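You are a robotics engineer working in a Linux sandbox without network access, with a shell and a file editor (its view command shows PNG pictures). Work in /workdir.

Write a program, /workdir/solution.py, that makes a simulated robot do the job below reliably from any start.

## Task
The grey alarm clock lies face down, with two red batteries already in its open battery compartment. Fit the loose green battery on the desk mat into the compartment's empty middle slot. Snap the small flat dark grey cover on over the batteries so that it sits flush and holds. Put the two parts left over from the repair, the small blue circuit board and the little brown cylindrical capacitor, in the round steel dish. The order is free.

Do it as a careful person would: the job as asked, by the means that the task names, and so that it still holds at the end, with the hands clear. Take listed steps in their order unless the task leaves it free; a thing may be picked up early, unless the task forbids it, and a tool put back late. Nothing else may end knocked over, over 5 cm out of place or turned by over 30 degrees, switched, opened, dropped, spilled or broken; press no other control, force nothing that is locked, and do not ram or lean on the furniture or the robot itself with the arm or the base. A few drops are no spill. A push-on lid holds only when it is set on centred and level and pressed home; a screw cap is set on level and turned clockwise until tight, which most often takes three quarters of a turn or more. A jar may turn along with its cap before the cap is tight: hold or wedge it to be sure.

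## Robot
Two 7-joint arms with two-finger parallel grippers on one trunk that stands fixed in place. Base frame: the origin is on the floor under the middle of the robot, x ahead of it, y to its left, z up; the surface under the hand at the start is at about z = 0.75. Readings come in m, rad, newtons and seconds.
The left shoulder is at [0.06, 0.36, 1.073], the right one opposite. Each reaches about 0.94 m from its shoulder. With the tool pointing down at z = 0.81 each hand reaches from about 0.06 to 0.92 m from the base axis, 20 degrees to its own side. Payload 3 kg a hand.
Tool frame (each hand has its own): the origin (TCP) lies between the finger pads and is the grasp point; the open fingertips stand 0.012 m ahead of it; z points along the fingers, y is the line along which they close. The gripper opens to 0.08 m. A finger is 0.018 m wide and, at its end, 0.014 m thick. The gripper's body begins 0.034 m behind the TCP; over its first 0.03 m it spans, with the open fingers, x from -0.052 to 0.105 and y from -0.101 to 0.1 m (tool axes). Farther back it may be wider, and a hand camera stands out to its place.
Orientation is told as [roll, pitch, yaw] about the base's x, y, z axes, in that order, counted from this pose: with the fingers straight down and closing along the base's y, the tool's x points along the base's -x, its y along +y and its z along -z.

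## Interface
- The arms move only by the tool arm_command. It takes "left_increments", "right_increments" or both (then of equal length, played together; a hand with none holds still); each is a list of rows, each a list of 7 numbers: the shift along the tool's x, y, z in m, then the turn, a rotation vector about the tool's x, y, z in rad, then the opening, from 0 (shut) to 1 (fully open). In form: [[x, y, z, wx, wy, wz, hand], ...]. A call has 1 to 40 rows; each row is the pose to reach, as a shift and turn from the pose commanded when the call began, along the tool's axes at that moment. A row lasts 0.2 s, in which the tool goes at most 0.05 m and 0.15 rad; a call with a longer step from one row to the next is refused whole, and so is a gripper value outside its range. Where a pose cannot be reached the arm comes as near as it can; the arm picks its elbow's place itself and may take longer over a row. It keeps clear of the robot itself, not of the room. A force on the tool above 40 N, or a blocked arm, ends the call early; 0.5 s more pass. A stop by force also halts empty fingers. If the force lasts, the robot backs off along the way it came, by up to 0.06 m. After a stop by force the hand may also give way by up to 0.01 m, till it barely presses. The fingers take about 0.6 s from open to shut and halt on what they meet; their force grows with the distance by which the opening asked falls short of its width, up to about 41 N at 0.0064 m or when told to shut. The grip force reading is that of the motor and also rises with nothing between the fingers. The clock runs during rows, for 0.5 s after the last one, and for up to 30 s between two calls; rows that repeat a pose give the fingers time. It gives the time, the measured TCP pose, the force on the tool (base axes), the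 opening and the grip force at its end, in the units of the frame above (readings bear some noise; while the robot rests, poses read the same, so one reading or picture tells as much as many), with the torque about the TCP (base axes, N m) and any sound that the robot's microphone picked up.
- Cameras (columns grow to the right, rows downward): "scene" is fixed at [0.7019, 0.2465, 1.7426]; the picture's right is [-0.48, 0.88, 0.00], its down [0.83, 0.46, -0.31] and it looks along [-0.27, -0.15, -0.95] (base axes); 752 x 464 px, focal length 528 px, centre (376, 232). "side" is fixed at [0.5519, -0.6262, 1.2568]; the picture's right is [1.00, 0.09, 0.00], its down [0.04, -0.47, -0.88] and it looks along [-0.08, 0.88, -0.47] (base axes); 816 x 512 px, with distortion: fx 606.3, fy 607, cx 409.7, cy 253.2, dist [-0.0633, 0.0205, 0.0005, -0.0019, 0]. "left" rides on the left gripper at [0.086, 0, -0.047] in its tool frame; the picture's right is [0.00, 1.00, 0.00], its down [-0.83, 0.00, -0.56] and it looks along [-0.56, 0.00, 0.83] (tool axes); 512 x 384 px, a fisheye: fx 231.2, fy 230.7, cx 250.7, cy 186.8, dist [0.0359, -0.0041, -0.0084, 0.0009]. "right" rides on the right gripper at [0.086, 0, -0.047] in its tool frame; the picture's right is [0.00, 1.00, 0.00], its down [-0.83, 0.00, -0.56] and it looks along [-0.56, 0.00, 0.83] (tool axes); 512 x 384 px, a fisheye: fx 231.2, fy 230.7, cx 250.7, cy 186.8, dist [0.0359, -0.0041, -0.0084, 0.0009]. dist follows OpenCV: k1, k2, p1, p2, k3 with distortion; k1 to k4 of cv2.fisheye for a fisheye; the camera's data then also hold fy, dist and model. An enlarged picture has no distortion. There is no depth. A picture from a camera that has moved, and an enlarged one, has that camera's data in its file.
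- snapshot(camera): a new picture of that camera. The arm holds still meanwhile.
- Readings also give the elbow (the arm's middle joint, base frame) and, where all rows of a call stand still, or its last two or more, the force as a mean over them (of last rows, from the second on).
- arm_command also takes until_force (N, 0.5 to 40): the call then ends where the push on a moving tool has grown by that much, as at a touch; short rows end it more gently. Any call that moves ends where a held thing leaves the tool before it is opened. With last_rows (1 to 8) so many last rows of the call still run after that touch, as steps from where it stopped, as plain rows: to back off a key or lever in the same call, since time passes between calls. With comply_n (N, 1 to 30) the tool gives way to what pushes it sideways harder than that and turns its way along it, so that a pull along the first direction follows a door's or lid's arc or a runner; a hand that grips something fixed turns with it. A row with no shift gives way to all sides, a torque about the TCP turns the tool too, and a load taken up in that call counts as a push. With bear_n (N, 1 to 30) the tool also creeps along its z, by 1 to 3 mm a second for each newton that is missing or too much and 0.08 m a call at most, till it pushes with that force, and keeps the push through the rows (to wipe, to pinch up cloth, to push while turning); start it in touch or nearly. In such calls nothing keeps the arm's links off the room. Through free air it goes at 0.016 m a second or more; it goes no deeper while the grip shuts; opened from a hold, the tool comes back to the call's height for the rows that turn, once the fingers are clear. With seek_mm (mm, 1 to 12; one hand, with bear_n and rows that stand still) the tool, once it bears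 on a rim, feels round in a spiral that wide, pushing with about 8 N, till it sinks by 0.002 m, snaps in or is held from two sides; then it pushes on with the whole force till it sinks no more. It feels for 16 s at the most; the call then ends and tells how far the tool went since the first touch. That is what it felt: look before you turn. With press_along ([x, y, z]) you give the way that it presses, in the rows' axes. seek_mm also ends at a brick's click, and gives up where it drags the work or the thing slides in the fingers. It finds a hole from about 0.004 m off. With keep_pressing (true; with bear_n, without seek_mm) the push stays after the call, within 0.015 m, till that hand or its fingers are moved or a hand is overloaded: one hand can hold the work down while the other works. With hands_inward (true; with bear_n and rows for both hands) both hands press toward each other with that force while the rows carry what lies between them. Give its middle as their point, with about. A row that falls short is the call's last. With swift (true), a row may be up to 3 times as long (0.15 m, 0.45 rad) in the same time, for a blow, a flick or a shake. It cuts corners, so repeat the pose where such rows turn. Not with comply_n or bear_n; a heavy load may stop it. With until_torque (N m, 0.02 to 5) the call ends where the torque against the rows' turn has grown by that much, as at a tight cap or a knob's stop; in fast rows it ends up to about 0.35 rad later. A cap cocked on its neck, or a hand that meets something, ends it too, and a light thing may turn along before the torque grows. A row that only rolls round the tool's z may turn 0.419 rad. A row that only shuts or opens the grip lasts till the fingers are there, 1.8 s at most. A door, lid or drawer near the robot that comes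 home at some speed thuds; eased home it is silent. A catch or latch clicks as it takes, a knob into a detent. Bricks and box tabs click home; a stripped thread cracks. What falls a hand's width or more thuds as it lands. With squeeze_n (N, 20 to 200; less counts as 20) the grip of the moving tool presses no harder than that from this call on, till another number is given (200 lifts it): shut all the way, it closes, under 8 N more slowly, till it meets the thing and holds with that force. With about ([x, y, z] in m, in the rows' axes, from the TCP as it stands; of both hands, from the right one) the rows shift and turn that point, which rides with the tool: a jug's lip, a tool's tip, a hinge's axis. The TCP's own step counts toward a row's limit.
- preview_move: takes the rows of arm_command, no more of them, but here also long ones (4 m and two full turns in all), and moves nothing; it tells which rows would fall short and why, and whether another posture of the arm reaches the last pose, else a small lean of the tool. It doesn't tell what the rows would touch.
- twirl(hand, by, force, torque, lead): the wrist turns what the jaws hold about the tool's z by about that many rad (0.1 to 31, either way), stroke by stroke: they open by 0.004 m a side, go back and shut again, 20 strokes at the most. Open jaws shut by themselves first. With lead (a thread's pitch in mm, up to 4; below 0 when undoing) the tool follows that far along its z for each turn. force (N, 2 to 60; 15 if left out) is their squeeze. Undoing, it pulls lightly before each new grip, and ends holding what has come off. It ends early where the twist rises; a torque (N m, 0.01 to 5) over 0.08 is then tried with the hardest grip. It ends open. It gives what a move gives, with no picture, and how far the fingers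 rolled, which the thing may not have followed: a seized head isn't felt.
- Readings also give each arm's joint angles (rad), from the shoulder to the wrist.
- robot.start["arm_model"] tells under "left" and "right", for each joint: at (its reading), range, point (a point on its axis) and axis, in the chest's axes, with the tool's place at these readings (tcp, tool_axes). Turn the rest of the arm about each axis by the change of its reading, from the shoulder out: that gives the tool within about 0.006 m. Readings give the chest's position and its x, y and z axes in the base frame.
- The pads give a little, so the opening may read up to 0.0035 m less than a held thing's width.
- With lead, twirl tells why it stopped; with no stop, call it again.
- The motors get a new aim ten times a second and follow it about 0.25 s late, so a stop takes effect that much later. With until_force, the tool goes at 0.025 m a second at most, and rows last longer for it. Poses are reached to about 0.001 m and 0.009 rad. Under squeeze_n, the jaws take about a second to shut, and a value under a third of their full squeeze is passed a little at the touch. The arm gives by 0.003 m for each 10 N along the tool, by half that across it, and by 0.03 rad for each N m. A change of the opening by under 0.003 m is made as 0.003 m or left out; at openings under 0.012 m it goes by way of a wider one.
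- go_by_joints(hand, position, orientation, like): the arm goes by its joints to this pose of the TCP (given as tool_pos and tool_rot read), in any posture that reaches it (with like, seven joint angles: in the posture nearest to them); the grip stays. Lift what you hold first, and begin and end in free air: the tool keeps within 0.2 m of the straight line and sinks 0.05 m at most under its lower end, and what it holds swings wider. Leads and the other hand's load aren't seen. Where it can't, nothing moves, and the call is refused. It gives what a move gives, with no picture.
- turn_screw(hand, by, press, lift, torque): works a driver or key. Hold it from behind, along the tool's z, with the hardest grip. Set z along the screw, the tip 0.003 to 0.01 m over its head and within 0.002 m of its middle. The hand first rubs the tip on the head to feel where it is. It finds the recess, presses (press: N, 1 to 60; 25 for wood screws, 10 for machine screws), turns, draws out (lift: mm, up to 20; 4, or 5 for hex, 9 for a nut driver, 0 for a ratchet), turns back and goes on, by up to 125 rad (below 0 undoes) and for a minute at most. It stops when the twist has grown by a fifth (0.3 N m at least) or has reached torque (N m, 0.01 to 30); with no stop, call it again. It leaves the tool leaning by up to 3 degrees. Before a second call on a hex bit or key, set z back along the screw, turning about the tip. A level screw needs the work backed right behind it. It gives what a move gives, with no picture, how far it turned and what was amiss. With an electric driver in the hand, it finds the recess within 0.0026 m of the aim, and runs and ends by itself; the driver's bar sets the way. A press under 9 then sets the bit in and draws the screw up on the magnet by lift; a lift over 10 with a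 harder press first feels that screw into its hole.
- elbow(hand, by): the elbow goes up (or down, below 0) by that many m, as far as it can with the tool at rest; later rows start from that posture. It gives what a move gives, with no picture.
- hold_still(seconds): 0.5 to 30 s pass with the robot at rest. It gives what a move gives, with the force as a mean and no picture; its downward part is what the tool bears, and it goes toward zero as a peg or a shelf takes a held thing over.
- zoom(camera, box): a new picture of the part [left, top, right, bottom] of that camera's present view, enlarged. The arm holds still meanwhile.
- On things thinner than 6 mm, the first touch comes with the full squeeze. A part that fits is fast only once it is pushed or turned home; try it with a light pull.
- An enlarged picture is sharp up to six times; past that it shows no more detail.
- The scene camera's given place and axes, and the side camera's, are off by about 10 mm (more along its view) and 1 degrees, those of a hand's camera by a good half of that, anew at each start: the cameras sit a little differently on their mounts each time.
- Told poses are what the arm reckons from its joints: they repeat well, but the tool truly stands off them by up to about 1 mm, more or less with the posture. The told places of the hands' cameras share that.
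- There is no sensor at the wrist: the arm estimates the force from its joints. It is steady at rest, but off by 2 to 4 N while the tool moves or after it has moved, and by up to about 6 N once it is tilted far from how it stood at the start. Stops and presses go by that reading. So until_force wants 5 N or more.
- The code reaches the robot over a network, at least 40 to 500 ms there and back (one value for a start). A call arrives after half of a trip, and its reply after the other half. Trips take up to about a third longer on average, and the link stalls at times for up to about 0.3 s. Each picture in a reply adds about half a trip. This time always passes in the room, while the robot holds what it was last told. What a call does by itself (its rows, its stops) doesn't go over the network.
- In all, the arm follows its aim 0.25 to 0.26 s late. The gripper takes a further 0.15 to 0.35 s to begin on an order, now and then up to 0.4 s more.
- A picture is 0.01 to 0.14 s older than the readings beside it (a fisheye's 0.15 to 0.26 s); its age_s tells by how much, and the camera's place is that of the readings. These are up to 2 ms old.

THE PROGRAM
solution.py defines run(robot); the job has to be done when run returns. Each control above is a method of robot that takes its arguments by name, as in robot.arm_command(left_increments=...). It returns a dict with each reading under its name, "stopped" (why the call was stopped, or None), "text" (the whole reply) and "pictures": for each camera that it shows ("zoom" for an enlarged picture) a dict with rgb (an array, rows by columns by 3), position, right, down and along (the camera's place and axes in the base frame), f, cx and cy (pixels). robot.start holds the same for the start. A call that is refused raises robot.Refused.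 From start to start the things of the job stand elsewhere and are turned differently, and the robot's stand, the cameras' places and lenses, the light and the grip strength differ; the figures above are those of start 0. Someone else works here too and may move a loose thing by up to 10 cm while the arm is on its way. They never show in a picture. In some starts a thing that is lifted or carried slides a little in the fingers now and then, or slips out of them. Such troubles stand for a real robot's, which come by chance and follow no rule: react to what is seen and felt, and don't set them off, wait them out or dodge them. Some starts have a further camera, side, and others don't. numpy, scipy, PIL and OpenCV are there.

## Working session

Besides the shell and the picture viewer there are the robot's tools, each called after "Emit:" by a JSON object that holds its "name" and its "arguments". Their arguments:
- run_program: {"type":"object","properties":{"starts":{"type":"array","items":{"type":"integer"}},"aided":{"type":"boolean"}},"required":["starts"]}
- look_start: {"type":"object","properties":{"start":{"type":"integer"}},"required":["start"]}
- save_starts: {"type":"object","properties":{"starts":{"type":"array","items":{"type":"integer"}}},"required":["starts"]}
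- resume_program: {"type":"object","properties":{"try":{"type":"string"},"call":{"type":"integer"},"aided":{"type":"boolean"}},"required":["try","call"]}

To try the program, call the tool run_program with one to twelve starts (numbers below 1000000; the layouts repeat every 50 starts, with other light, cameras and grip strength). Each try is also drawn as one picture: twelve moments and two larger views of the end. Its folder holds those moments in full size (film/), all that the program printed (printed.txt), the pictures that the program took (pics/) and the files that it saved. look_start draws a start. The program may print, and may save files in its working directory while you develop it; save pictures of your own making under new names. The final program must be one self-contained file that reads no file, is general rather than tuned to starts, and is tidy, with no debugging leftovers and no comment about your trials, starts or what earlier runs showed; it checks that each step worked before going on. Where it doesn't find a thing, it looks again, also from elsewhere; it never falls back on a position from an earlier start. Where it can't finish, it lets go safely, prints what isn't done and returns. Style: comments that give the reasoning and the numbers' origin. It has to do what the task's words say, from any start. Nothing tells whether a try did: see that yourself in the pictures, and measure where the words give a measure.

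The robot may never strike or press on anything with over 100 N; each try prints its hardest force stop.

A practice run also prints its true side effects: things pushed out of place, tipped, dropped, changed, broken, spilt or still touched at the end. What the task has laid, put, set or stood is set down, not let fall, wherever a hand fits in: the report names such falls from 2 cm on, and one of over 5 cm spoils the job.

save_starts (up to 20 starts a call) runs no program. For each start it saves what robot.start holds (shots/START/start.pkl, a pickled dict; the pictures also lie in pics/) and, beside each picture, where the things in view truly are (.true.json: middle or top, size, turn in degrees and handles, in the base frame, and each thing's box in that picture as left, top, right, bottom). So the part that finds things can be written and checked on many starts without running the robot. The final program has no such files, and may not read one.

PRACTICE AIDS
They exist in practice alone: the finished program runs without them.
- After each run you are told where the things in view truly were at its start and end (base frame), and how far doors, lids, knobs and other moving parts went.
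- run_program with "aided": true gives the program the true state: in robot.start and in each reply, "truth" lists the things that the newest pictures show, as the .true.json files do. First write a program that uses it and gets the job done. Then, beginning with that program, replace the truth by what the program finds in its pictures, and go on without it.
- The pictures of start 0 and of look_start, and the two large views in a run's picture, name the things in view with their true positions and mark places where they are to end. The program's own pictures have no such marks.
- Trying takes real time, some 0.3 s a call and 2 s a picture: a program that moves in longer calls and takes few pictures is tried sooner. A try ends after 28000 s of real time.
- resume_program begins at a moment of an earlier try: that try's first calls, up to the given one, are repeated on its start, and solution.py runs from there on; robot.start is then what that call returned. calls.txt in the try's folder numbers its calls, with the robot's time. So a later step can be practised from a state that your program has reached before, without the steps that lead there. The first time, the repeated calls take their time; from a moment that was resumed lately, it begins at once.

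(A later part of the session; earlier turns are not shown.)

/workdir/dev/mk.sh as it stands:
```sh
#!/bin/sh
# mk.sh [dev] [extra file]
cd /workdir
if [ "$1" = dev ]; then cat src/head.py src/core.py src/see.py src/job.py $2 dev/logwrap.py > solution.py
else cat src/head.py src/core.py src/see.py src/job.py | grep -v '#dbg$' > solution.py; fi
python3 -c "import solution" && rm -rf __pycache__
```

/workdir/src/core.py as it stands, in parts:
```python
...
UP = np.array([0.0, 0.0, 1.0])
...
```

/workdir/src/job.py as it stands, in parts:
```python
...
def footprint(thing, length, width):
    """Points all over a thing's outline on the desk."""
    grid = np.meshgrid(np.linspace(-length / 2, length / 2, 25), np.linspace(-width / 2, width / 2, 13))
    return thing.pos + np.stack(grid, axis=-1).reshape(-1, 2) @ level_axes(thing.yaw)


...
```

```bash
cd /workdir; cat src/see.py
```

```text
# The things, as measured in close-up pictures and by touch (metres).
RIM_Z = MAT_Z + 0.039          # the clock's back, round the compartment
DISH_Z = MAT_Z + 0.042         # the dish's rim
DISH_FLOOR_Z = MAT_Z + 0.014
DISH_RADIUS = 0.074
OPENING_SIZE = (0.052, 0.0348)
COVER_SIZE = (0.057, 0.040)
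BOARD_SIZE = (0.0425, 0.032)
CAPACITOR_SIZE = (0.025, 0.012)    # without its wires
BATTERY_SIZE = (0.0445, 0.0105)
SLEEVE = 0.0345                # a battery's coloured part; the gold band and the nub follow it
SLEEVE_OFFSET = 0.0046         # from the middle of that part to the middle of the battery

Thing = namedtuple("Thing", "pos yaw score")
Patch = namedtuple("Patch", "pos yaw length width fill")


def colours(rgb):
    """Masks by the ratios of the channels, which shade and exposure leave alone.

    The mat has red/green 0.85 to 1.05 and blue/green 1.0 to 1.25; each limit lies between that and
    the palest look of the thing it is for.
    """
    r, g, b = np.moveaxis(cv2.GaussianBlur(rgb.astype(np.float32), (0, 0), 0.8) + 3, -1, 0)
    return {"green": (g > 1.3 * r) & (g > 1.1 * b),
            "blue": (b > 1.7 * r) & (b > 1.36 * g),
            "pale blue": (b > 1.42 * r) & (b > 1.25 * g),
            "brown": (r > 1.15 * g) & (r > 1.17 * b) & (r < 2.4 * g) & (b < 1.15 * g),
            "red": (r > 1.5 * g) & (r > 1.5 * b) & (r > 40),
            "deep red": (r > 2.4 * g) & (r > 2 * b),
            "gold": (r > 1.12 * b) & (g > 1.1 * b) & (r < 1.4 * g) & (r > 0.92 * g),
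            "grey": (np.abs(np.log(r / g)) < 0.2) & (b > 0.85 * g) & (b < 1.4 * g)}


def disc(size, scale):
    return cv2.getStructuringElement(cv2.MORPH_ELLIPSE, (2 * round(size / scale / 2) + 1,) * 2)


def patches(plan, mask, gap):
    """Rectangles round a mask's parts that are wholly in view, specks removed and glints up to gap bridged."""
    inside = cv2.erode(plan.seen.astype(np.uint8), np.ones((5, 5)), borderValue=0)
    mask = cv2.morphologyEx((mask & plan.seen).astype(np.uint8), cv2.MORPH_OPEN, disc(0.0011, plan.scale))
    joined = cv2.morphologyEx(mask, cv2.MORPH_CLOSE, disc(gap, plan.scale))
    for contour in cv2.findContours(joined, cv2.RETR_EXTERNAL, cv2.CHAIN_APPROX_SIMPLE)[0]:
        middle, sides, angle = cv2.minAreaRect(contour)
        if min(sides) > 1 and inside[contour[:, 0, 1], contour[:, 0, 0]].all():
            yield Patch(plan.point(middle), plan.yaw + rad(angle + 90 * (sides[1] > sides[0])),
                        (max(sides) + 1) * plan.scale, (min(sides) + 1) * plan.scale,
                        cv2.contourArea(contour) / np.prod(sides))


def cut_out(view, pos, yaw, along, across):
    """The picture within these ranges (metres from pos, along the heading yaw and across it)."""
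    plan = Plan(view, pos, np.abs([along, across]).max(), 0.0004, yaw)
    (left, right), (top, bottom) = np.round(plan.middle + np.sort([along, across]) / plan.scale).astype(int)
    return plan.rgb[top:bottom + 1, left:right + 1]


def gold_heading(view, patch):
    """The heading of a battery's plus end and how much of the band there is gold."""
    ends = [patch.yaw, patch.yaw + np.pi]
    band = (patch.length / 2 + 0.002, patch.length / 2 + 0.006)
    gold = [colours(cut_out(view, patch.pos, end, band, (-0.003, 0.003)))["gold"].mean() for end in ends]
    return ends[int(np.argmax(gold))], max(gold)


def likeness(size, true_size):
    """1 for the true size, less otherwise. What lies up on the clock looks up to a third larger."""
    return float(np.exp(-abs(np.log(size / true_size)))) if 0.85 < size / true_size < 1.42 else 0.0


def nearer(view, pos, zoom):
    """Where a thing is that looks larger than life by this factor in a plan at the height of pos.

    Sizes are measured to about 3 %, so a little more than life says nothing.
    """
    return view.position + (np.array(pos) - view.position) / (zoom if zoom > 1.05 else 1.0)


def find_battery(view, centre, reach, scale):
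    plan = Plan(view, centre + BATTERY_SIZE[1] / 2 * UP, reach, scale)
    for patch in patches(plan, colours(plan.rgb)["green"], 0.004):
        if likeness(patch.length, SLEEVE) and 0.17 < patch.width / patch.length < 0.42:
            yaw, gold = gold_heading(view, patch)
            if gold > 0.25:
                pos = nearer(view, patch.pos, patch.length / SLEEVE) + SLEEVE_OFFSET * heading(yaw)
                yield Thing(pos, yaw, likeness(patch.length, SLEEVE))


def find_board(view, centre, reach, scale):
    plan = Plan(view, at_height(centre, MAT_Z + 0.002), reach, scale)
    masks = colours(plan.rgb)
    for shade, trust in (("blue", 1.0), ("pale blue", 0.9)):    # in glare it is hardly bluer than the mat
        for patch in patches(plan, masks[shade], 0.004):
            score = likeness(patch.length, BOARD_SIZE[0]) * likeness(patch.width, BOARD_SIZE[1])
            if score and patch.fill > 0.6:
                yield Thing(nearer(view, patch.pos, patch.length / BOARD_SIZE[0]), patch.yaw, score * trust)


def find_capacitor(view, centre, reach, scale):
    length, width = CAPACITOR_SIZE
    plan = Plan(view, at_height(centre, MAT_Z + width / 2), reach, scale)
    for patch in patches(plan, colours(plan.rgb)["brown"], 0.008):
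        if not (likeness(patch.length, length) and 0.14 < patch.width / patch.length < 0.8):
            continue
        # Its white stripe may hide the brown on one side, which is then the brighter side.
        edge = patch.width / 2
        sides = [np.median(cut_out(view, patch.pos, patch.yaw + turn, (-0.01, 0.01), (edge, edge + 0.002)))
                 for turn in (0, np.pi)]
        hidden = max(0.0, width - patch.width) * np.sign(sides[0] - sides[1])
        pos = patch.pos + hidden / 2 * heading(patch.yaw + np.pi / 2)
        body = cut_out(view, pos, patch.yaw, (-0.01, 0.01), (-0.0045, 0.0045))
        brown = colours(body)["brown"]
        if brown.mean() < 0.2:
            continue
        filled = (brown | (body.min(axis=2) > 1.8 * np.median(body[brown][:, 1]))).mean()
        # It lies on the mat or on steel, unlike the brown of the desk or the fringe of a red lead.
        around = colours(cut_out(view, pos, patch.yaw, (-0.025, 0.025), (-0.018, 0.018)))
        score = likeness(patch.length, length) * filled * min(1.0, around["grey"].mean() / 0.8)
        if filled > 0.75 and score > 0.5 and around["deep red"].mean() < 0.04:
            yield Thing(nearer(view, pos, patch.length / length), patch.yaw, score)


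def slopes(plan, blur, limit):
    """Change of the log brightness per blur width, squashed to under 1 so that white lines count no more than rims."""
    shade = cv2.GaussianBlur(np.log(plan.rgb.mean(axis=2, dtype=np.float32) + 8), (0, 0), blur / plan.scale)
    inside = cv2.erode(plan.seen.astype(np.uint8), disc(6 * blur, plan.scale))
    steps = np.array(np.gradient(shade)[::-1]) * (blur / plan.scale)
    return steps / (np.hypot(*steps) + limit) * inside


def find_dish(view, centre, reach, scale):
    """Spun steel: its edges run round the middle at the rim, its glints straight out from it on the floor."""
    scale = max(scale, 0.001)
    x, y = np.meshgrid(*[np.arange(-0.08, 0.0801, scale)] * 2)
    radius, doubled = np.hypot(x, y), 2 * np.arctan2(y, x)

    def roundness(z, inner, outer, limit):
        plan = Plan(view, at_height(centre, z), reach + DISH_RADIUS, scale)
        dx, dy = slopes(plan, 0.0015, limit)
        band = (inner < radius) & (radius < outer)
        return plan, (cv2.filter2D(dx * dx - dy * dy, -1, band * np.cos(doubled) / band.sum())
                      + cv2.filter2D(2 * dx * dy, -1, band * np.sin(doubled) / band.sum()))

    plan, rim = roundness(DISH_Z, DISH_RADIUS - 0.002, DISH_RADIUS + 0.002, 0.02)
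    floor = -roundness(DISH_FLOOR_Z, 0.008, 0.045, 0.003)[1]
    # The rim counts double, since parts in the dish hide some of the floor.
    _, best, _, place = cv2.minMaxLoc(np.cbrt(np.maximum(rim, 0) ** 2 * np.maximum(floor, 0)))
    yield Thing(plan.point(place), 0.0, best)


def best_rectangle(view, centre, size, reach, scale, yaws, rate):
    """The pose within reach of centre at which a rectangle of this size rates best.

    rate gets, for every place, the mean brightening outwards over each of the four sides and the
    mean unevenness inside.
    """
    best = Thing(centre, 0.0, -np.inf)
    length, width = np.array(size) / scale
    for yaw in yaws:
        plan = Plan(view, centre, reach + size[0] / 2 + 0.003, scale, yaw)
        along, across = slopes(plan, max(1.2 * scale, 0.0003), 0.03)
        ends, flanks = cv2.blur(along, (1, int(0.9 * width) | 1)), cv2.blur(across, (int(0.9 * length) | 1, 1))
        rough = cv2.blur(np.hypot(along, across), (int(0.8 * length) | 1, int(0.8 * width) | 1))
        span = 2 * round(reach / scale) + 1

        def shifted(image, x, y):
            return cv2.getRectSubPix(image.astype(np.float32), (span, span), (plan.middle + x, plan.middle + y))

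        sides = np.array([shifted(ends, length / 2, 0), -shifted(ends, -length / 2, 0),
                          shifted(flanks, 0, width / 2), -shifted(flanks, 0, -width / 2)])
        _, score, _, place = cv2.minMaxLoc(rate(sides, shifted(rough, 0, 0)))
        if score > best.score:
            best = Thing(plan.point(np.array(place) + plan.middle - (span - 1) / 2), yaw, score)
    return best


def cover_drawing(along, across, blur):
    """The cover's lines at these places, those across it positive and those along it negative."""
    def line(off, on, length):
        return np.exp(-0.5 * (off / blur) ** 2) * (np.abs(on) < length / 2)

    length, width = COVER_SIZE
    outline = line(np.abs(along) - length / 2, across, width) - line(np.abs(across) - width / 2, along, length)
    tab = line(along - 0.022, across, 0.010) - line(np.abs(across) - 0.005, along - 0.025, 0.006)
    ribs = sum(line(along + 0.0085 + 0.003 * k, across, 0.016) for k in range(5))
    return outline + tab + 0.4 * ribs


def find_cover(view, centre, reach, scale):
    """By its lines, for on the clock it is grey on grey; its heading is that of the end with the tab."""
    scale = max(scale, 0.0003)

    def best(spot, reach, blur, yaws, zooms):
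        step = max(1, int(0.8 * blur / scale))
        plan = Plan(view, spot, reach + 0.036 * max(zooms), scale)
        dx, dy = slopes(plan, scale, 0.01)
        dark_grey = colours(plan.rgb)["grey"] & (plan.rgb.max(axis=2) < 235) & plan.seen
        # Doubling an edge's angle makes both sides of a line count alike.
        cos, sin, foreign = (cv2.GaussianBlur(part.astype(np.float32), (0, 0), 0.8 * blur / scale)[::step, ::step]
                             for part in (dx * dx - dy * dy, 2 * dx * dy, ~dark_grey))
        clutter = cos ** 2 + sin ** 2 + 0.1 * foreign + 1e-4
        half = round(0.036 * max(zooms) / scale / step)
        grid = np.array(np.meshgrid(*[np.arange(-half, half + 1) * scale * step] * 2), np.float32)
        for yaw, zoom in product(yaws, zooms):
            along, across = np.tensordot(level_axes(yaw)[:, :2] / zoom, grid, 1)
            inside = (np.abs(along) < COVER_SIZE[0] / 2 + blur) & (np.abs(across) < COVER_SIZE[1] / 2 + blur)
            drawing = cover_drawing(along, across, blur) * inside
            match, total = (cv2.matchTemplate(image.astype(np.float32), kernel.astype(np.float32), cv2.TM_CCORR)
                            for image, kernel in ((cos * np.cos(2 * yaw) + sin * np.sin(2 * yaw), drawing),
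                                                  (clutter, inside)))
            _, score, _, place = cv2.minMaxLoc(match / np.sqrt(total) / np.linalg.norm(drawing))
            yield score, tuple(plan.point((np.array(place) + half) * step)), yaw, zoom

    # It may lie anywhere from the mat up to the clock's back, where it looks larger.
    most = (view.position[2] - MAT_Z) / (view.position[2] - RIM_Z)
    _, spot, yaw, zoom = max(best(at_height(centre, MAT_Z + 0.003), reach, 0.0015, rad(np.arange(0, 360, 6)),
                                  np.linspace(1, most, 1 + round((most - 1) / 0.06))))
    _, spot, yaw, zoom = max(best(spot, 0.004, max(scale, 0.0006), yaw + rad([-4, -2, 0, 2, 4, 177, 180, 183]),
                                  zoom + np.linspace(-0.045, 0.045, 7)))
    score, spot, yaw, zoom = max(best(spot, 0.002, max(scale, 0.0004), yaw + rad(np.linspace(-1.5, 1.5, 7)),
                                      zoom + np.linspace(-0.008, 0.008, 3)))
    yield Thing(nearer(view, spot, zoom), yaw, score)


def find_leaning_cover(view, centre, facing, tilt):
    """The cover where it leans with its face toward the heading facing: the view is turned till that lies level."""
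    turn = Rotation.from_rotvec(-tilt * heading(facing + np.pi / 2)).as_matrix()
    level = View(view.rgb, centre + turn @ (view.position - centre), turn @ view.axes, view.f, view.centre)
    cover = next(find_cover(level, centre, 0.04, 0.0004))
    print('   lean', round(np.degrees(tilt)), np.round(centre + turn.T @ (cover.pos - centre), 4), round(np.degrees(cover.yaw)), round(cover.score, 2))  #dbg
    return cover._replace(pos=centre + turn.T @ (cover.pos - centre))


def find_compartment(view, centre, reach, scale):
    """The opening round two red batteries; its heading is from their gold ends to the middle spring."""
    plan = Plan(view, at_height(centre, RIM_Z - 0.006), reach, scale)
    reds = [patch for patch in patches(plan, colours(plan.rgb)["red"], 0.0035)
            if 0.8 < patch.length / SLEEVE < 1.2 and 0.005 < patch.width < 0.014]
    for one, other in combinations(reds, 2):
        turn = wrap(other.yaw - one.yaw, period=np.pi)
        between = other.pos - one.pos
        if abs(turn) < rad(12) and abs(np.linalg.norm(between) - 0.023) < 0.005 \
                and abs(between @ heading(one.yaw)) < 0.005:
            yaw = max((gold_heading(view, red) for red in (one, other)), key=lambda end: end[1])[0]
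            yaw = wrap(one.yaw + turn / 2, yaw + np.pi, np.pi)
            middle = at_height((one.pos + other.pos) / 2 - 0.004 * heading(yaw), RIM_Z)
            # The red ones lie loosely, so the exact pose comes from the rim, which is lighter than the well.
            yield best_rectangle(view, middle, OPENING_SIZE, 0.003, scale, yaw + rad(np.arange(-7, 7.1, 0.5)),
                                 lambda sides, rough: sides.mean(axis=0))


def raised_points(view, other, centre, least):
    """Points on all that stands at least this high above the mat, by the parallax between two level views."""
    base, scale = (other.position - view.position)[:2], 0.0005
    plans = [Plan(v, at_height(centre, MAT_Z), 0.095, scale, np.arctan2(base[1], base[0])) for v in (view, other)]
    greys = [np.uint8(16 * np.sqrt(cv2.cvtColor(plan.rgb, cv2.COLOR_RGB2GRAY), dtype=float)) for plan in plans]
    matcher = cv2.StereoSGBM_create(-3, 32, 7, P1=200, P2=2000, disp12MaxDiff=1, preFilterCap=31, uniquenessRatio=5,
                                    speckleWindowSize=200, speckleRange=1, mode=cv2.STEREO_SGBM_MODE_HH)
    shift = matcher.compute(*greys) / 16 * scale
    share = shift / (shift + np.linalg.norm(base))    # of the way from the mat up to the camera
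    high = (share * (view.position[2] - MAT_Z) > least) & plans[0].seen & plans[1].seen
    pixels = 2 * np.argwhere(cv2.morphologyEx(high.astype(np.uint8), cv2.MORPH_OPEN, disc(0.005, scale))[::2, ::2])
    ground = plans[0].point(pixels[:, ::-1])
    return ground + (view.position - ground) * share[pixels[:, 0], pixels[:, 1], None]
```

```bash
cd /workdir; sed -n 1,290p src/job.py
```

```text
# For each thing: its finder and the least score that counts (between the best of other things and its
# own worst), the camera's distance and the picture's radius for a close look, the height at which it is
# seen, and for those that are lifted their length, width and height and the squeeze (N).
# At 0.225 m the fingertips pass above the jug, wherever a lead takes them.
Kind = namedtuple("Kind", "name find least distance radius z size squeeze", defaults=(None, 0))
CAPACITOR = Kind("capacitor", find_capacitor, 0.6, 0.225, 0.06, MAT_Z, (*CAPACITOR_SIZE, 0.012), 20)
BOARD = Kind("circuit board", find_board, 0.6, 0.225, 0.06, MAT_Z, (*BOARD_SIZE, 0.004), 20)
BATTERY = Kind("battery", find_battery, 0.6, 0.225, 0.06, MAT_Z, (*BATTERY_SIZE, 0.0105), 40)
COVER = Kind("cover", find_cover, 0.58, 0.19, 0.07, MAT_Z, (*COVER_SIZE, 0.004), 30)
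DISH = Kind("dish", find_dish, 0.32, 0.25, 0.115, MAT_Z)
COMPARTMENT = Kind("battery compartment", find_compartment, 0.0, 0.13, 0.045, RIM_Z)

# Wide views from above these points take in all of the desk that the hand works on.
STATIONS = {"left": ((0.58, 0.42), (0.58, 0.17), (0.50, -0.10)), "right": ((0.50, -0.13), (0.64, -0.08))}

Grasp = namedtuple("Grasp", "pos yaw opening plain")


def apart(one, other):
    return np.linalg.norm((one - other)[:2])


def footprint(thing, length, width):
    """Points all over a thing's outline on the desk."""
    grid = np.meshgrid(np.linspace(-length / 2, length / 2, 25), np.linspace(-width / 2, width / 2, 13))
    return thing.pos + np.stack(grid, axis=-1).reshape(-1, 2) @ level_axes(thing.yaw)


def grasps(kind, thing, shift):
    """Ways to take a thing, best first: plainly across it at shift from its middle, else shifted or turned."""
    length, width, _ = kind.size
    body = footprint(thing, length, width)
    ways = [(0, shift, 0)] + [(turn, length * k, 0) for turn in (0, 20, -20, 35, -35) for k in (0, 0.25, -0.25)]
    if kind is not CAPACITOR:    # its wires rule out a grasp from end to end or on the very end
        ways[4:4] = [(90, 0, 0), (0, 0.38 * length, 0), (0, -0.38 * length, 0), (90, 0, 0.007), (90, 0, -0.007)]
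    for slack, (turn, *offset) in product((0.006, 0.003), ways):
        pos, yaw = thing.pos + offset @ level_axes(thing.yaw), thing.yaw + rad(turn)
        along, across = level_axes(yaw) @ (body - pos).T
        across = across[np.abs(along) < 0.011]    # what lies between the fingers, which are 18 mm wide
        yield Grasp(pos + (across.max() + across.min()) / 2 * level_axes(yaw)[1], yaw,
                    np.ptp(across) + slack, [turn, *offset] == [0, shift, 0])


def room(grasp, obstacles, shift=0.0):
    """How far the fingers, shifted so, stay from obstacles: points whose z counts from the fingertips."""
    along, across = np.abs(level_axes(grasp.yaw) @ (obstacles - grasp.pos - shift).T)
    thickness = np.interp(obstacles[:, 2], [0.018, 0.035], [0.015, 0.0265])    # measured in the hand's pictures
    return np.maximum(along - 0.0095, across - grasp.opening / 2 - thickness).min(initial=0.1)


class Desk:
    """What both hands have learnt about the desk."""

    def __init__(self):
        self.seen = {}          # for each kind of thing, where it was last seen or let go
        self.vacated = {}       # and the pose of the hand that first lifted it, where there is now room
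        self.open_mat = None    # a patch of mat that is good for measuring a camera's mount


class Worker(Hand):
    """A hand that finds things, picks them up and sets them down."""

    def __init__(self, robot, side, desk):
        super().__init__(robot, side)
        self.desk, self.ready = desk, False
        self.overview, self.view = [], None    # the latest wide views, and the latest close one
        self.doubted = np.zeros(3)             # where a glance last failed to find a thing
        self.load = None                       # the kind of thing in the fingers
        self.taken = None                      # the pose at which it was taken, and the opening that it kept

    def park(self):
        if apart(self.pos, PARK[self.side]) > 0.01:
            self.rise(TRAVEL_Z)
            self.move(np.array(PARK[self.side]), 0.0)

    def survey(self, shift=0.0, yaw=0.0):
        spots = [np.array([x + shift, y - shift, MAT_Z]) for x, y in STATIONS[self.side]]
        self.overview = [(self.look(spot, 0.38, 0.21, yaw), spot) for spot in spots]

    def sightings(self, kind, views):
        """The three best matches in wide views; close looks decide between them.

        Matches well beyond all that has been found so far are left alone: the monitor stands there.
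        """
        far = max((thing.pos[0] for thing in self.desk.seen.values()), default=np.inf) + 0.09
        found = [thing for view, spot in views for thing in kind.find(view, spot, 0.25, 0.0008)
                 if thing.score > 0.8 * kind.least and thing.pos[0] < far]
        return sorted(found, key=lambda thing: -thing.score)[:3]

    def prepare(self):
        """Survey the desk, then measure the camera's mount over the open mat where the loose parts lie."""
        self.survey()
        spots = [spot for _, spot in self.overview]
        parts = [thing.pos for kind in (BATTERY, BOARD, CAPACITOR)
                 for thing in self.sightings(kind, self.overview)[:1] if thing.score > 0.85]
        if self.desk.open_mat is not None:
            spots.insert(0, self.desk.open_mat)
        elif parts:
            spots.insert(0, at_height(np.mean(parts, axis=0), MAT_Z))
        for spot in spots:
            error = mount_error(self.calibration_views(spot), spot)
            if error is not None:
                self.error, self.ready, self.desk.open_mat = error, True, spot
                self.overview = [(view.corrected(self.error), spot) for view, spot in self.overview]
                print('   mount', self.side, error.tolist())  #dbg
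                return
        raise Setback("the camera's mount could not be measured")

    def leads(self, kind):
        """Where to look for a thing: where it was and round there, then all over the desk from three sides."""
        if kind in self.desk.seen:
            yield self.desk.seen[kind]
            spot = at_height(self.desk.seen[kind].pos, MAT_Z)
            yield from self.sightings(kind, [(self.look(spot, 0.30, 0.19, self.yaw), spot)])
        else:
            yield from self.sightings(kind, self.overview)
        for shift, yaw in ((0.0, 0.0), (0.07, rad(-80)), (-0.07, rad(80))):
            self.survey(shift, yaw)
            yield from self.sightings(kind, self.overview)

    def spot(self, kind, near, reach):
        """The best match in the latest close view within reach of this point, or None."""
        found = kind.find(self.view, at_height(near, kind.z), reach, 0.0002)
        return max(found, key=lambda thing: thing.score, default=None)

    def close_look(self, kind, lead):
        """The thing near this lead, or None.

        It is seen from straight above, so that its height does not matter, or else, in case glare has
        hidden it, from 15 degrees aside.
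        """
        for pitch in rad([16, 1]):
            for _ in range(3):
                point = at_height(lead.pos, kind.z)
                self.view = self.look(point, kind.distance, kind.radius, self.in_line(lead.yaw, point), pitch)
                thing = self.spot(kind, point, 0.06)
                if thing is None or thing.score < kind.least:
                    break
                if apart(thing.pos, point) < 0.012:
                    return thing
                lead = thing
        return None

    def locate(self, kind):
        for lead in self.leads(kind):
            thing = self.close_look(kind, lead)
            if thing:
                self.desk.seen[kind] = thing
                return thing
        raise Setback(f"the {kind.name} is nowhere to be seen")

    def glance(self, kind, thing, radius):
        """A last look from where the hand has arrived, since things may get moved while it is on its way.

        The view is oblique and glare may spoil it, so a place that a close look has confirmed since
        is not doubted again.
        """
        self.view = self.picture(thing.pos, radius)
        now = self.spot(kind, thing.pos, 0.04)
        print('   glance', kind.name, now and (np.round((now.pos - thing.pos) * 1000, 1), round(np.degrees(wrap(now.yaw - thing.yaw)), 1), round(now.score, 2)))  #dbg
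        if now and apart(now.pos, thing.pos) < 0.009:
            return now
        if apart(self.doubted, thing.pos) < 0.004:
            return thing
        self.doubted = thing.pos
        raise Setback(f"the {kind.name} is no longer where it was")

    def obstacles(self, kind, thing, floor):
        """What stands above the floor round the thing just located: the other loose parts, and all that is tall."""
        spot = at_height(thing.pos, MAT_Z)
        view = self.look(spot, 0.225, 0.10, self.yaw)
        self.move(self.pos + 0.05 * heading(self.yaw + np.pi / 2), self.yaw, self.pose[4], hold=1)
        points = raised_points(view, self.picture(spot, 0.10), spot, floor - MAT_Z + 0.012)    # the noise is 4 mm
        own = (np.abs((points - thing.pos) @ level_axes(thing.yaw).T) < np.array(kind.size[:2]) / 2 + 0.004).all(axis=1)
        points = [points[~own] - floor * UP]
        for other in {CAPACITOR, BOARD, BATTERY} - {kind}:
            for part in other.find(view, spot, 0.10, 0.0004):
                if floor < part.pos[2] < floor + 0.012:
                    points.append(footprint(part, *other.size[:2]) - floor * UP)
        return np.concatenate(points)

    def feel(self, point, yaw):
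        """Bring the shut fingertips down on something expected at this point; the height at which they meet it."""
        self.rise(CARRY_Z + 0.015)
        self.move(at_height(point, max(point[2] + 0.03 + TIP, CARRY_Z + 0.015)), yaw, opening=0.0, hold=3)
        self.settle(at_height(point, max(point[2] + 0.012 + TIP, CARRY_Z)), yaw)
        return self.touch(point[2] + TIP) - TIP

    def bear(self, point, push, **options):
        """Bear down with the fingertips on what they have met at this point, with about this force."""
        goal = np.r_[point + (TIP - push / STIFFNESS) * UP, self.yaw, 0, 0]
        return self.follow(goal, step=0.002, hold=1, **options)

    def drag(self, point, yaw, shift):
        """Slide a thing by this shift with the shut fingertips on top of it, at this point."""
        height = self.feel(point, self.in_line(yaw, point))
        print('   drag', np.round(point, 4), np.round(shift, 3), round(height, 4))  #dbg
        if abs(height - point[2]) < 0.009:
            self.bear(at_height(point, height), 7)
            self.bear(at_height(point + shift, height), 7, until_force=15)
            print('   dragged', self.force)  #dbg
        self.rise(self.pos[2] + 0.01, step=0.003)
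        self.rise(TRAVEL_Z)

    def make_room(self, kind, thing, floor, obstacles):
        """Drag a thing that the fingers do not fit round to the nearest place where they do."""
        holds = [Grasp(thing.pos + np.array([a * kind.size[0], b]) @ level_axes(thing.yaw), thing.yaw + turn, 0.0, False)
                 for a, b, turn in product((0, 0.3, -0.3), (0, 0.007, -0.007), (0, np.pi / 2))]
        hold = max(holds, key=lambda hold: min(room(hold, obstacles), 0.003))
        plain = next(grasps(kind, thing, 0.0))
        shifts = [far * heading(rad(angle)) for far in (0.015, 0.03, 0.045) for angle in range(0, 360, 15)]
        shift = max(shifts, key=lambda shift: min(room(plain, obstacles, shift), 0.008)
                    + 3 * min(room(hold, obstacles, shift / 2), room(hold, obstacles, shift), 0.0))
        if room(hold, obstacles) > -0.002:
            self.drag(at_height(hold.pos, floor + kind.size[2]), hold.yaw, shift)
            self.desk.seen[kind] = thing._replace(pos=thing.pos + shift)

    def pick(self, kind, thing, shift=0.0, yaw_near=None):
        """Lift the thing just located; True if it lay on the mat and could be taken plainly."""
        floor = thing.pos[2] - kind.size[2] / 2
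        floor = next((level for level in (MAT_Z, RIM_Z) if abs(floor - level) < 0.007), floor)
        obstacles = self.obstacles(kind, thing, floor)
        ways = [way for way in grasps(kind, thing, shift) if room(way, obstacles) > 0]
        ways.sort(key=lambda way: -min(room(way, obstacles), 0.002))
        for attempt in range(4):
            if not ways or attempt == 3:
                self.make_room(kind, thing, floor, obstacles)
                raise Setback(f"the fingers find no room round the {kind.name}")
            grasp = ways.pop(0)
            print('   grasp', kind.name, np.round(grasp.pos, 4), 'turn', round(np.degrees(grasp.yaw - thing.yaw)), 'open', round(grasp.opening, 4), grasp.plain, 'room', round(room(grasp, obstacles), 4), 'floor', round(floor, 4))  #dbg
            yaw = wrap(grasp.yaw, self.easy_yaw(grasp.pos) if yaw_near is None else yaw_near, np.pi)
            self.rise(TRAVEL_Z)
            self.move(at_height(grasp.pos, TRAVEL_Z), yaw, opening=grasp.opening, hold=2)
            self.settle(at_height(grasp.pos, max(CARRY_Z, floor + 0.03 + TIP)), yaw)
            self.glance(kind, thing, 0.04)
            height = self.touch(floor + TIP, 0.006)
            print('   touch', round(height - TIP, 4))  #dbg
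            if height < floor + TIP + 0.004:
                break
            # Something unseen is in the way: go on with the grasps that are most unlike this one.
            ways.sort(key=lambda way: abs(wrap(way.yaw - grasp.yaw, period=np.pi)) < rad(10))
        # The fingertips grip just clear of what they felt, or, if they felt nothing, at the thing's underside.
        self.move(at_height(grasp.pos, (height if height > floor + TIP - 0.003 else floor + TIP) + 0.0003))
        self.follow(self.pose, 0.0, squeeze_n=kind.squeeze)
        if self.width < kind.size[1] - 0.004:    # the pads give, so the reading may be 3.5 mm short
            self.set_opening(grasp.opening)
            raise Setback(f"the fingers missed the {kind.name}")
        self.load, self.taken, self.sounds = kind, np.r_[self.measured(), self.width], ""
        self.desk.vacated.setdefault(kind, self.taken)
        self.rise(max(CARRY_Z, self.taken[2] + 0.012), step=0.02)
        return grasp.plain and floor == MAT_Z

    def holding(self):
        return self.load is not None and self.width > self.taken[6] - 0.004

    def carry(self, point, yaw):
        """Take the load level to above the point; it goes up first if it is low."""
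        self.rise(CARRY_Z, step=0.02)
        self.settle(at_height(point, max(CARRY_Z, self.pos[2])), yaw, step=0.03)

    def unload(self):
        self.desk.seen[self.load], self.load = Thing(self.pos, self.yaw, 1.0), None

    def release(self, gap=0.006):
        """Open just enough to come clear, and go up."""
        if not self.holding():
            raise Setback(f"the {self.load.name} slipped out")
        self.unload()
        self.set_opening(max(self.width + gap, 0.0125))
        self.rise(self.pos[2] + 0.025, step=0.008)

    def set_down(self, pose):
        """Set the load down where a hand in this pose has taken something from."""
        self.carry(pose[:3], self.in_line(pose[3], pose[:3]))
        self.touch(pose[2])
        self.release()

    def let_go(self):
        """After a setback: what is still held goes back where it was taken from."""
        try:
            if self.holding():
                self.set_down(self.taken)
        except Setback:
            if self.holding():
                self.touch(MAT_Z + TIP)
                self.release()
        if self.load:
            self.unload()
```

```bash
cd /workdir; sed -n 290,560p src/job.py; cat dev/x_drop.py; cat dev/x_lean.py; cat dev/logwrap.py; cat dev/l.sh; cat tmp/room.py
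```

```text
            self.unload()
        self.rise(TRAVEL_Z)


def in_dish(thing, dish):
    return apart(thing.pos, dish.pos) < 0.055    # its floor is 115 mm across


def slide_dish(hand, dish, part):
    """Slide the dish 3 cm away from a part that has come to lie under its flaring wall."""
    away = np.arctan2(*(dish.pos - part.pos)[1::-1])
    hand.drag(at_height(dish.pos + 0.03 * heading(away), DISH_FLOOR_Z), away, 0.03 * heading(away))
    raise Setback("the dish was in the way")


def put_in_dish(hand, kind, offset):
    """Set a part down on the dish's floor, offset from the middle so that both lie side by side."""
    dish = hand.locate(DISH)
    try:
        part = hand.locate(kind)
    except Setback:
        if kind in hand.desk.seen and 0.055 < apart(hand.desk.seen[kind].pos, dish.pos) < 0.16:
            slide_dish(hand, dish, hand.desk.seen[kind])
        raise
    if in_dish(part, dish):
        return
    if apart(part.pos, dish.pos) < DISH_RADIUS + 0.012:
        slide_dish(hand, dish, part)
    hand.pick(kind, part, yaw_near=hand.easy_yaw(part.pos) - rad(60))
    # The gripper's long side and its camera are turned away from the jug beyond the mat's end.
    yaw = max(rad(-90), hand.easy_yaw(dish.pos) - TURN)
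    spread = np.sign(offset) * np.clip(0.035 - hand.width / 2, 0, abs(offset))
    hand.carry(dish.pos + spread * heading(yaw + np.pi / 2), yaw)
    hand.glance(DISH, dish._replace(pos=at_height(dish.pos, DISH_FLOOR_Z)), 0.1)
    # A part that has slid in the fingers hangs lower and touches sooner; the rim would be 28 mm sooner.
    early = hand.touch(DISH_FLOOR_Z + TIP) - (DISH_FLOOR_Z + TIP)
    print('   dish floor', round(early, 4))  #dbg
    if not -0.004 < early < 0.016:
        raise Setback("the dish's floor is not where it was seen")
    hand.release()
    if not in_dish(hand.locate(kind), hand.locate(DISH)):
        raise Setback(f"the {kind.name} is not in the dish")


def along(slot, distance, z):
    """A point on the middle slot's axis, this far from its middle toward the spring."""
    return at_height(slot.pos + distance * heading(slot.yaw), z)


def approach_slot(hand, yaw):
    """Carry the load to just short of the compartment, which the camera then sees past it; its pose now."""
    slot = hand.desk.seen[COMPARTMENT]
    hand.carry(slot.pos + 0.062 * heading(yaw), yaw)
    slot = hand.desk.seen[COMPARTMENT] = hand.glance(COMPARTMENT, slot, 0.042)
    return slot


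def take_battery(hand):
    """Lift the battery near its plus end; how far ahead along the tool's x its minus end then is."""
    for _ in range(3):
        battery = hand.locate(BATTERY)
        easy = hand.easy_yaw(battery.pos)
        way = 1 if abs(wrap(battery.yaw - easy)) < TURN else -1    # -1: the hand is turned half round
        if hand.pick(BATTERY, battery, 0.011, wrap(battery.yaw + np.pi * (way < 0), easy)):
            return way * ((hand.taken[:3] - battery.pos) @ heading(battery.yaw) + BATTERY_SIZE[0] / 2)
        hand.set_down(hand.desk.vacated.get(BOARD, np.r_[hand.desk.open_mat + TIP * UP, 0]))
    raise Setback("the battery could not be taken the right way")


def lay_battery(hand):
    """Lay the battery into the slot, minus end down against the spring, plus end on the contact block."""
    reach = take_battery(hand)
    minus_end = np.array([reach, 0, TIP + 0.0003 - BATTERY_SIZE[1] / 2])
    slot = hand.desk.seen[COMPARTMENT]
    yaw = wrap(slot.yaw + np.pi * (reach > 0), hand.easy_yaw(slot.pos))
    slot = approach_slot(hand, yaw)
    # The fingers are too thick for the well. Tilted, they stay over its rim while the minus end dips in.
    yaw, pitch = wrap(slot.yaw, yaw, np.pi), -np.sign(reach) * rad(PITCH)
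    pos = along(slot, 0.015, RIM_Z - DIP) - tool_axes(yaw, pitch) @ minus_end
    hand.carry(pos, yaw)
    hand.settle(pos + 0.015 * UP, yaw, pitch)
    hand.follow(np.r_[pos, yaw, pitch, 0], step=0.002, until_force=6)
    short = hand.measured()[2] - pos[2]
    print('   lay short', round(short, 4))  #dbg
    if short > 0.010:
        raise Setback("the battery did not go into the slot")
    pos += (short + 0.0007) * (short > 0.0007) * UP + 0.007 * heading(slot.yaw)    # the spring's tip is at 21 mm
    hand.follow(np.r_[pos, yaw, pitch, 0], step=0.002, until_force=6)
    hand.release(gap=0.004)

PITCH, DIP = 23, 0.004

def battery_in_slot(hand):
    """The compartment, and whether the green battery lies along its middle with the plus end at the block."""
    slot = hand.locate(COMPARTMENT)
    for battery in find_battery(hand.view, at_height(slot.pos, RIM_Z - 0.01), 0.05, 0.0002):
        hand.desk.seen[BATTERY] = battery
        offset = level_axes(slot.yaw) @ (battery.pos - slot.pos)
        skew = wrap(battery.yaw - slot.yaw - np.pi)
        print('   battery', np.round(offset * 1000, 1), round(np.degrees(skew), 1))  #dbg
        if -0.009 < offset[0] < 0.004 and abs(offset[1]) < 0.004 and abs(skew) < rad(14):
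            return slot, True
    return slot, False


def pinch(hand, slot, push):
    """Squeeze the battery against its spring so that the plus end drops off the block."""
    yaw = wrap(slot.yaw - np.pi / 2, hand.easy_yaw(slot.pos))

    def stance(width, roll, z=RIM_Z - push / STIFFNESS):
        return np.r_[along(slot, 0.037, z) - tool_axes(yaw, 0, roll) @ [0, width / 2, TIP], yaw, 0, roll]

    above = stance(0.0695, -0.04, RIM_Z + 0.012)
    hand.move(above[:3] + 0.015 * UP, *above[3:], opening=0.0695)
    hand.settle(above[:3], *above[3:])
    hand.follow(stance(0.0695, -0.04), step=0.003, hold=1)
    for width, roll in ((0.066, -0.04), (0.0625, -0.04), (0.059, -0.04), (0.0555, -0.04), (0.0555, 0), (0.061, 0)):
        hand.follow(stance(width, roll), width, hold=3)
    hand.follow(stance(0.061, 0, RIM_Z + 0.02), step=0.008)


def press_battery(hand, slot):
    """Press on the plus end; True if the fingers get down to the top of a seated battery, 3 mm below the rim."""
    point = along(slot, -0.009, RIM_Z - 0.003)
    height = hand.feel(point, wrap(slot.yaw - np.pi / 2, hand.easy_yaw(slot.pos)))
    if height < RIM_Z + 0.002:
        hand.bear(point, 10)
    print('   press', round(height, 4), round(hand.tip_z, 4), hand.force)  #dbg
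    seated = hand.tip_z < RIM_Z - 0.0012
    hand.rise(RIM_Z + 0.02 + TIP, step=0.008)
    return seated


def fit_battery(hand):
    slot, laid = battery_in_slot(hand)
    if not laid:
        lay_battery(hand)
        slot, laid = battery_in_slot(hand)
    for push in (11, 11, 13, 16, 20):
        if not laid:
            raise Setback("the battery does not lie in the slot")
        pinch(hand, slot, push)
        slot, laid = battery_in_slot(hand)
        if laid and press_battery(hand, slot):
            slot, laid = battery_in_slot(hand)
            if laid:
                return
    raise Setback("the battery would not go down")


def cover_in_place(cover, slot):
    offset = level_axes(slot.yaw) @ (cover.pos - slot.pos)
    print('   cover', np.round(offset * 1000, 1), round(np.degrees(wrap(cover.yaw - slot.yaw)), 1), round(cover.pos[2], 4), round(cover.score, 2))  #dbg
    return np.abs(offset).max() < 0.0025 and abs(wrap(cover.yaw - slot.yaw)) < rad(4)


def lay_cover(hand, cover):
    """Set the cover on the compartment, its tab at the notch by the springs."""
    # With the camera leading the way, the cover stops short over the clock's back, not beyond its far end.
    hand.pick(COVER, cover, yaw_near=hand.easy_yaw(cover.pos) + rad(60))
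    turn = hand.taken[3] - cover.yaw
    grip = level_axes(cover.yaw) @ (hand.taken[:3] - cover.pos)
    grip -= heading(turn + np.pi / 2)[:2] * (heading(turn + np.pi / 2)[:2] @ grip)    # the jaws centre it sideways
    slot = hand.desk.seen[COMPARTMENT]
    yaw = wrap(slot.yaw + turn, hand.easy_yaw(slot.pos))
    slot = approach_slot(hand, yaw)
    hand.carry(slot.pos + grip @ level_axes(slot.yaw), wrap(slot.yaw + turn, yaw))
    height = hand.touch(RIM_Z + 0.0015 + TIP)
    print('   cover touch', round(height - TIP, 4))  #dbg
    hand.release()


def press_cover(hand, slot):
    """Press on the cover's middle, harder by steps, till it snaps; True if it has and lies flush."""
    yaw = wrap(slot.yaw - np.pi / 2, hand.easy_yaw(slot.pos))
    before = hand.feel(along(slot, 0, RIM_Z + 0.003), yaw)
    for push in range(8, 48, 3):
        if "snap" in hand.sounds or not hand.bear(along(slot, 0, before), push):
            break
    print('   snap', hand.sounds, push, hand.force, round(before, 4), round(hand.tip_z, 4))  #dbg
    hand.rise(RIM_Z + 0.008 + TIP, step=0.005)
    after = hand.touch(RIM_Z + 0.002 + TIP) - TIP
    print('   after', round(after, 4))  #dbg
    hand.rise(CARRY_Z, step=0.008)
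    return ("snap" in hand.sounds or before - after > 0.0008) and after < RIM_Z + 0.004


def lay_cover_flat(hand):
    """A cover that slips out over the clock's end comes to lean there; if so, put it back on the mat."""
    slot = hand.desk.seen[COMPARTMENT]
    end = along(slot, 0.118, MAT_Z + 0.02)
    view = hand.look(end, 0.19, 0.07, slot.yaw - np.pi, rad(-10))
    found = [find_leaning_cover(view, end, slot.yaw, rad(tilt)) for tilt in (0, 12, 24, 36, 48, 60)]
    best = int(np.argmax([cover.score for cover in found]))
    if best > 1 and found[best].score > COVER.least:
        hand.doubted = found[best].pos    # a glance would not know it
        hand.pick(COVER, found[best]._replace(pos=found[best].pos - 0.003 * UP))
        hand.set_down(hand.desk.vacated[COVER])


def fit_cover(hand):
    again = COVER in hand.desk.vacated
    if again:
        lay_cover_flat(hand)
    cover = hand.locate(COVER)
    if again and apart(cover.pos, hand.desk.seen[COMPARTMENT].pos) > 0.065:    # the batteries are open to view
        if not battery_in_slot(hand)[1]:
            fit_battery(hand)
        cover = hand.locate(COVER)
    if not cover_in_place(cover, hand.desk.seen[COMPARTMENT]):
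        lay_cover(hand, cover)
        if not cover_in_place(hand.locate(COVER), hand.desk.seen[COMPARTMENT]):
            raise Setback("the cover does not lie centred on the compartment")
    if not press_cover(hand, hand.desk.seen[COMPARTMENT]):
        hand.pick(COVER, hand.locate(COVER))
        hand.set_down(hand.desk.vacated[COVER])
        fit_battery(hand)
        raise Setback("the cover did not snap")
    cover_in_place(hand.locate(COVER), hand.desk.seen[COMPARTMENT])  #dbg


def attempt(hand, other, step, tries):
    """Do a step, afresh after each setback; what went wrong last, or None once it is done."""
    other.park()
    for _ in range(tries):
        try:
            if not hand.ready:
                hand.prepare()
            step(hand)
            return None
        except Setback as setback:
            trouble = str(setback)
            print('SETBACK', trouble[:90])  #dbg
            hand.let_go()
    return trouble


def run(robot):
    desk = Desk()
    left, right = Worker(robot, "left", desk), Worker(robot, "right", desk)
    undone = {"battery": "not begun", "cover": "not begun"}
    for last in (False, False, True):
        for kind, offset in ((BOARD, 0.018), (CAPACITOR, -0.026)):
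            undone[kind.name] = attempt(right, left, lambda hand: put_in_dish(hand, kind, offset), 4)
        if last or not undone["cover"]:
            break
        if undone["battery"]:
            undone["battery"] = attempt(left, right, fit_battery, 6)
        if not undone["battery"]:
            undone["cover"] = attempt(left, right, fit_cover, 6)
    left.park()
    right.park()
    for name, trouble in undone.items():
        if trouble:
            print(f"Not done: the {name} ({trouble}).")

def dropper(hand, kind, places):
    """practice only: the next carries of this kind end with the fingers opened at these places"""
    carry = hand.carry
    def hooked(point, yaw):
        import inspect
        names = [f.function for f in inspect.stack()]
        if hand.load is kind and places and 'set_down' not in names:
            p = places.pop(0)(); print('DROP', kind.name, np.round(p, 3))
            frac = min(1, apart(p, hand.pos) / max(apart(point, hand.pos), 1e-3))
            carry(p, hand.yaw + frac * (yaw - hand.yaw)); hand.set_opening(hand.width + 0.01)
            raise Setback('dropped on purpose')
        carry(point, yaw)
    hand.carry = hooked

def dropper(hand, kind, places):
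    """practice only: the next carries of this kind end with the fingers opened at these places"""
    carry = hand.carry
    def hooked(point, yaw):
        import inspect
        names = [f.function for f in inspect.stack()]
        if hand.load is kind and places and 'set_down' not in names:
            p = places.pop(0)(); print('DROP', kind.name, np.round(p, 3))
            frac = min(1, apart(p, hand.pos) / max(apart(point, hand.pos), 1e-3))
            carry(p, hand.yaw + frac * (yaw - hand.yaw)); hand.set_opening(hand.width + 0.01)
            raise Setback('dropped on purpose')
        carry(point, yaw)
    hand.carry = hooked

def run(robot):
    desk = Desk()
    left, right = Worker(robot, "left", desk), Worker(robot, "right", desk)
    right.park(); left.prepare(); slot = left.locate(COMPARTMENT)
    P = [lambda d=d: slot.pos + [d[0], d[1], 0] for d in ((0.013, 0.128), (0.003, 0.112), (0.003, 0.104), (0.003, 0.097), (0.004, 0.090))]
    dropper(left, COVER, P)
    def step(hand):
        try: cover = hand.locate(COVER)
        except Setback:
            lay_cover_flat(hand); cover = hand.locate(COVER)
        hand.pick(COVER, cover, yaw_near=hand.easy_yaw(cover.pos) + rad(60))
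        hand.carry(hand.pos, hand.yaw); hand.set_down(desk.vacated[COVER])
    print(attempt(left, right, step, 12))


_run = run
def run(robot):
    import traceback, time, inspect, builtins
    np.set_printoptions(suppress=True, precision=4, linewidth=200)
    F = open('log.txt', 'w'); T = {}; S = dict(n=0, pics=0, inhand={}, t=0, slot=None, ev=[])
    def log(*a): builtins.print(*a, file=F); F.flush()
    globals()['print'] = lambda *a: log(f'[{S["n"]}]', *a)
    names = {'small battery': 'bat', 'capacitor': 'cap', 'salvaged circuit board': 'pcb', 'battery cover': 'cov', 'steel parts dish': 'dish', 'alarm clock': 'clock'}
    def merge(r, where):
        for t in r.get('truth', []):
            if t['name'] == 'centre clock battery slot': S['slot'] = np.array(t['top']), rad(t['yaw'])
        for t in r.get('truth', []):
            if t['name'] not in names: continue
            n = names[t['name']]; p = np.array(t['centre']); held = None
            if n == 'bat' and S['slot'] is not None:
                d = p - S['slot'][0]
                if abs(d @ heading(S['slot'][1])) < 0.008 and 0.007 < abs(d @ heading(S['slot'][1] + np.pi / 2)) < 0.016 and 0.78 < p[2] < 0.7865: continue
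            if 'left_tool_pos' not in r:
                T.setdefault(n, t); continue
            for side in ('left', 'right'):
                if r[side + '_gripper_force'] > 8 and r[side + '_width'] > 0.003:
                    ro = r[side + '_tool_rot']; A = tool_axes(ro[2], ro[1], ro[0]); loc = A.T @ (p - r[side + '_tool_pos'])
                    if abs(loc[0]) < 0.025 and -0.005 < loc[2] < 0.0175 and abs(loc[1]) < 0.01 and n not in ('dish', 'clock'):
                        held = np.r_[loc * 1000, np.degrees(wrap(rad(t['yaw']) - ro[2], 0, np.pi)), t['tilt'], np.degrees(ro[1]), r[side + '_width'] * 1000]
            if held is not None:
                old = S['inhand'].get(n)
                slid = old is not None and (np.abs(old[:3] - held[:3]).max() > 1.6 or abs(old[3] - held[3]) > 2.5)
                log(f'    [{S["n"]}] t{S["t"]:.1f} {"SLID" if slid else "held"} {n}', np.round(held, 1), t['centre'], t['foot_top_z'], where)
                if old is None or slid: S['inhand'][n] = held
                T[n] = t
            else:
                S['inhand'].pop(n, None)
                far = np.linalg.norm(np.array(T.setdefault(n, t)['centre']) - p)
                if far > 0.0025:
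                    log(f'    [{S["n"]}] t{S["t"]:.1f} {"JUMP" if far > 0.012 else "now"} {n}', t['centre'], t['yaw'], t['tilt'], t['foot_top_z'], 'from', T[n]['centre'], where); T[n] = t
    class Px:
        start = robot.start
        Refused = robot.Refused
        def __getattr__(s, k):
            def f(**kw):
                r = getattr(robot, k)(**kw); S['n'] += 1; S['pics'] += k == 'zoom'; S['t'] = r.get('t', S['t'])
                fr = inspect.currentframe(); st = []
                while fr: st.append(fr.f_code.co_name); fr = fr.f_back
                where = '<'.join(x for x in st[1:8] if x not in ('follow', 'run', '<lambda>', '<module>', 'move'))
                if k == 'zoom': log(f'      [{S["n"]}] pic {S["pics"]}', where, np.round(r['pictures']['zoom']['position'], 3))
                else:
                    side = 'left' if 'left_increments' in kw else 'right'
                    log(f'      [{S["n"]}] mv', where, side, r[side + '_tool_pos'], np.round(np.degrees(r[side + '_tool_rot']), 1), 'w', r[side + '_width'], 'gf', r[side + '_gripper_force'], 'F', r[side + '_ft_force'], 'stop' if r['stopped'] else '')
                merge(r, where)
                odd = [l[:260] for l in r['text'].split('\n') if k != 'zoom' and not l.startswith(('left', 'right', 't:', 'chest', 'truth')) and 'changed by as much' not in l]
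                if odd: log(f'    [{S["n"]}] ODD', where, odd)
                return r
            return f
    merge(robot.start, 'start'); t0 = time.process_time()
    try: _run(Px())
    except Exception: log(traceback.format_exc()); builtins.print('CRASH')
    log('calls', S['n'], 'pics', S['pics'], 't', S['t'], 'cpu', round(time.process_time() - t0))
#!/bin/sh
/workdir/dev/lg.sh $1 "$2" 300 | sed 's/np.float64//g; s/array//g; s/<attempt//; s/<_run_code.*//' | grep -av "mount\| fit " | cut -c1-${3:-150}
exec(open('dev/ds.py').read()); exec(open('src/job.py').read())
K={'pcb':BOARD,'cap':CAPACITOR,'bat':BATTERY}
for s,T in AT.items():
    th={n:Thing(np.array(T[NAMES[n]]['centre'])+(0.009*heading(rad(T[NAMES[n]]['yaw'])) if n=='cap' else 0),rad(T[NAMES[n]]['yaw']),1) for n in K}
    d=np.array(T['steel parts dish']['centre']); rim=at_height(d,0.795)+0.076*np.array([heading(a) for a in np.linspace(0,6.3,200)])
    out=[]
    for i,n in enumerate(K):
        ob=np.concatenate([rim]+[footprint(th[m],*K[m].size[:2]) for m in list(K)[i+1:]])-MAT_Z*UP
        W=list(grasps(K[n],th[n],0.011*(n=='bat'))); R=[room(w,ob) for w in W]
        if R[0]<0.003 or apart(th[n].pos,d)<0.1: out.append((n,round(R[0]*1000,1),round(max(R)*1000,1),round(apart(th[n].pos,d),3)))
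    if out: print(s,out)
```

```bash
cd /workdir; python3 - <<'E'
import re
p='src/job.py'; s=open(p).read()
s=s.replace("""                if floor < part.pos[2] < floor + 0.012:
                    points.append(footprint(part, *other.size[:2]) - floor * UP)
""","""                if floor < part.pos[2] < floor + 0.012:    # its outer 2 mm may be brushed aside
                    points.append(footprint(part, other.size[0] - 0.004, other.size[1] - 0.004) - floor * UP)
""")
open(p,'w').write(s)
E
dev/mk.sh dev
```

```text
(no output)
```

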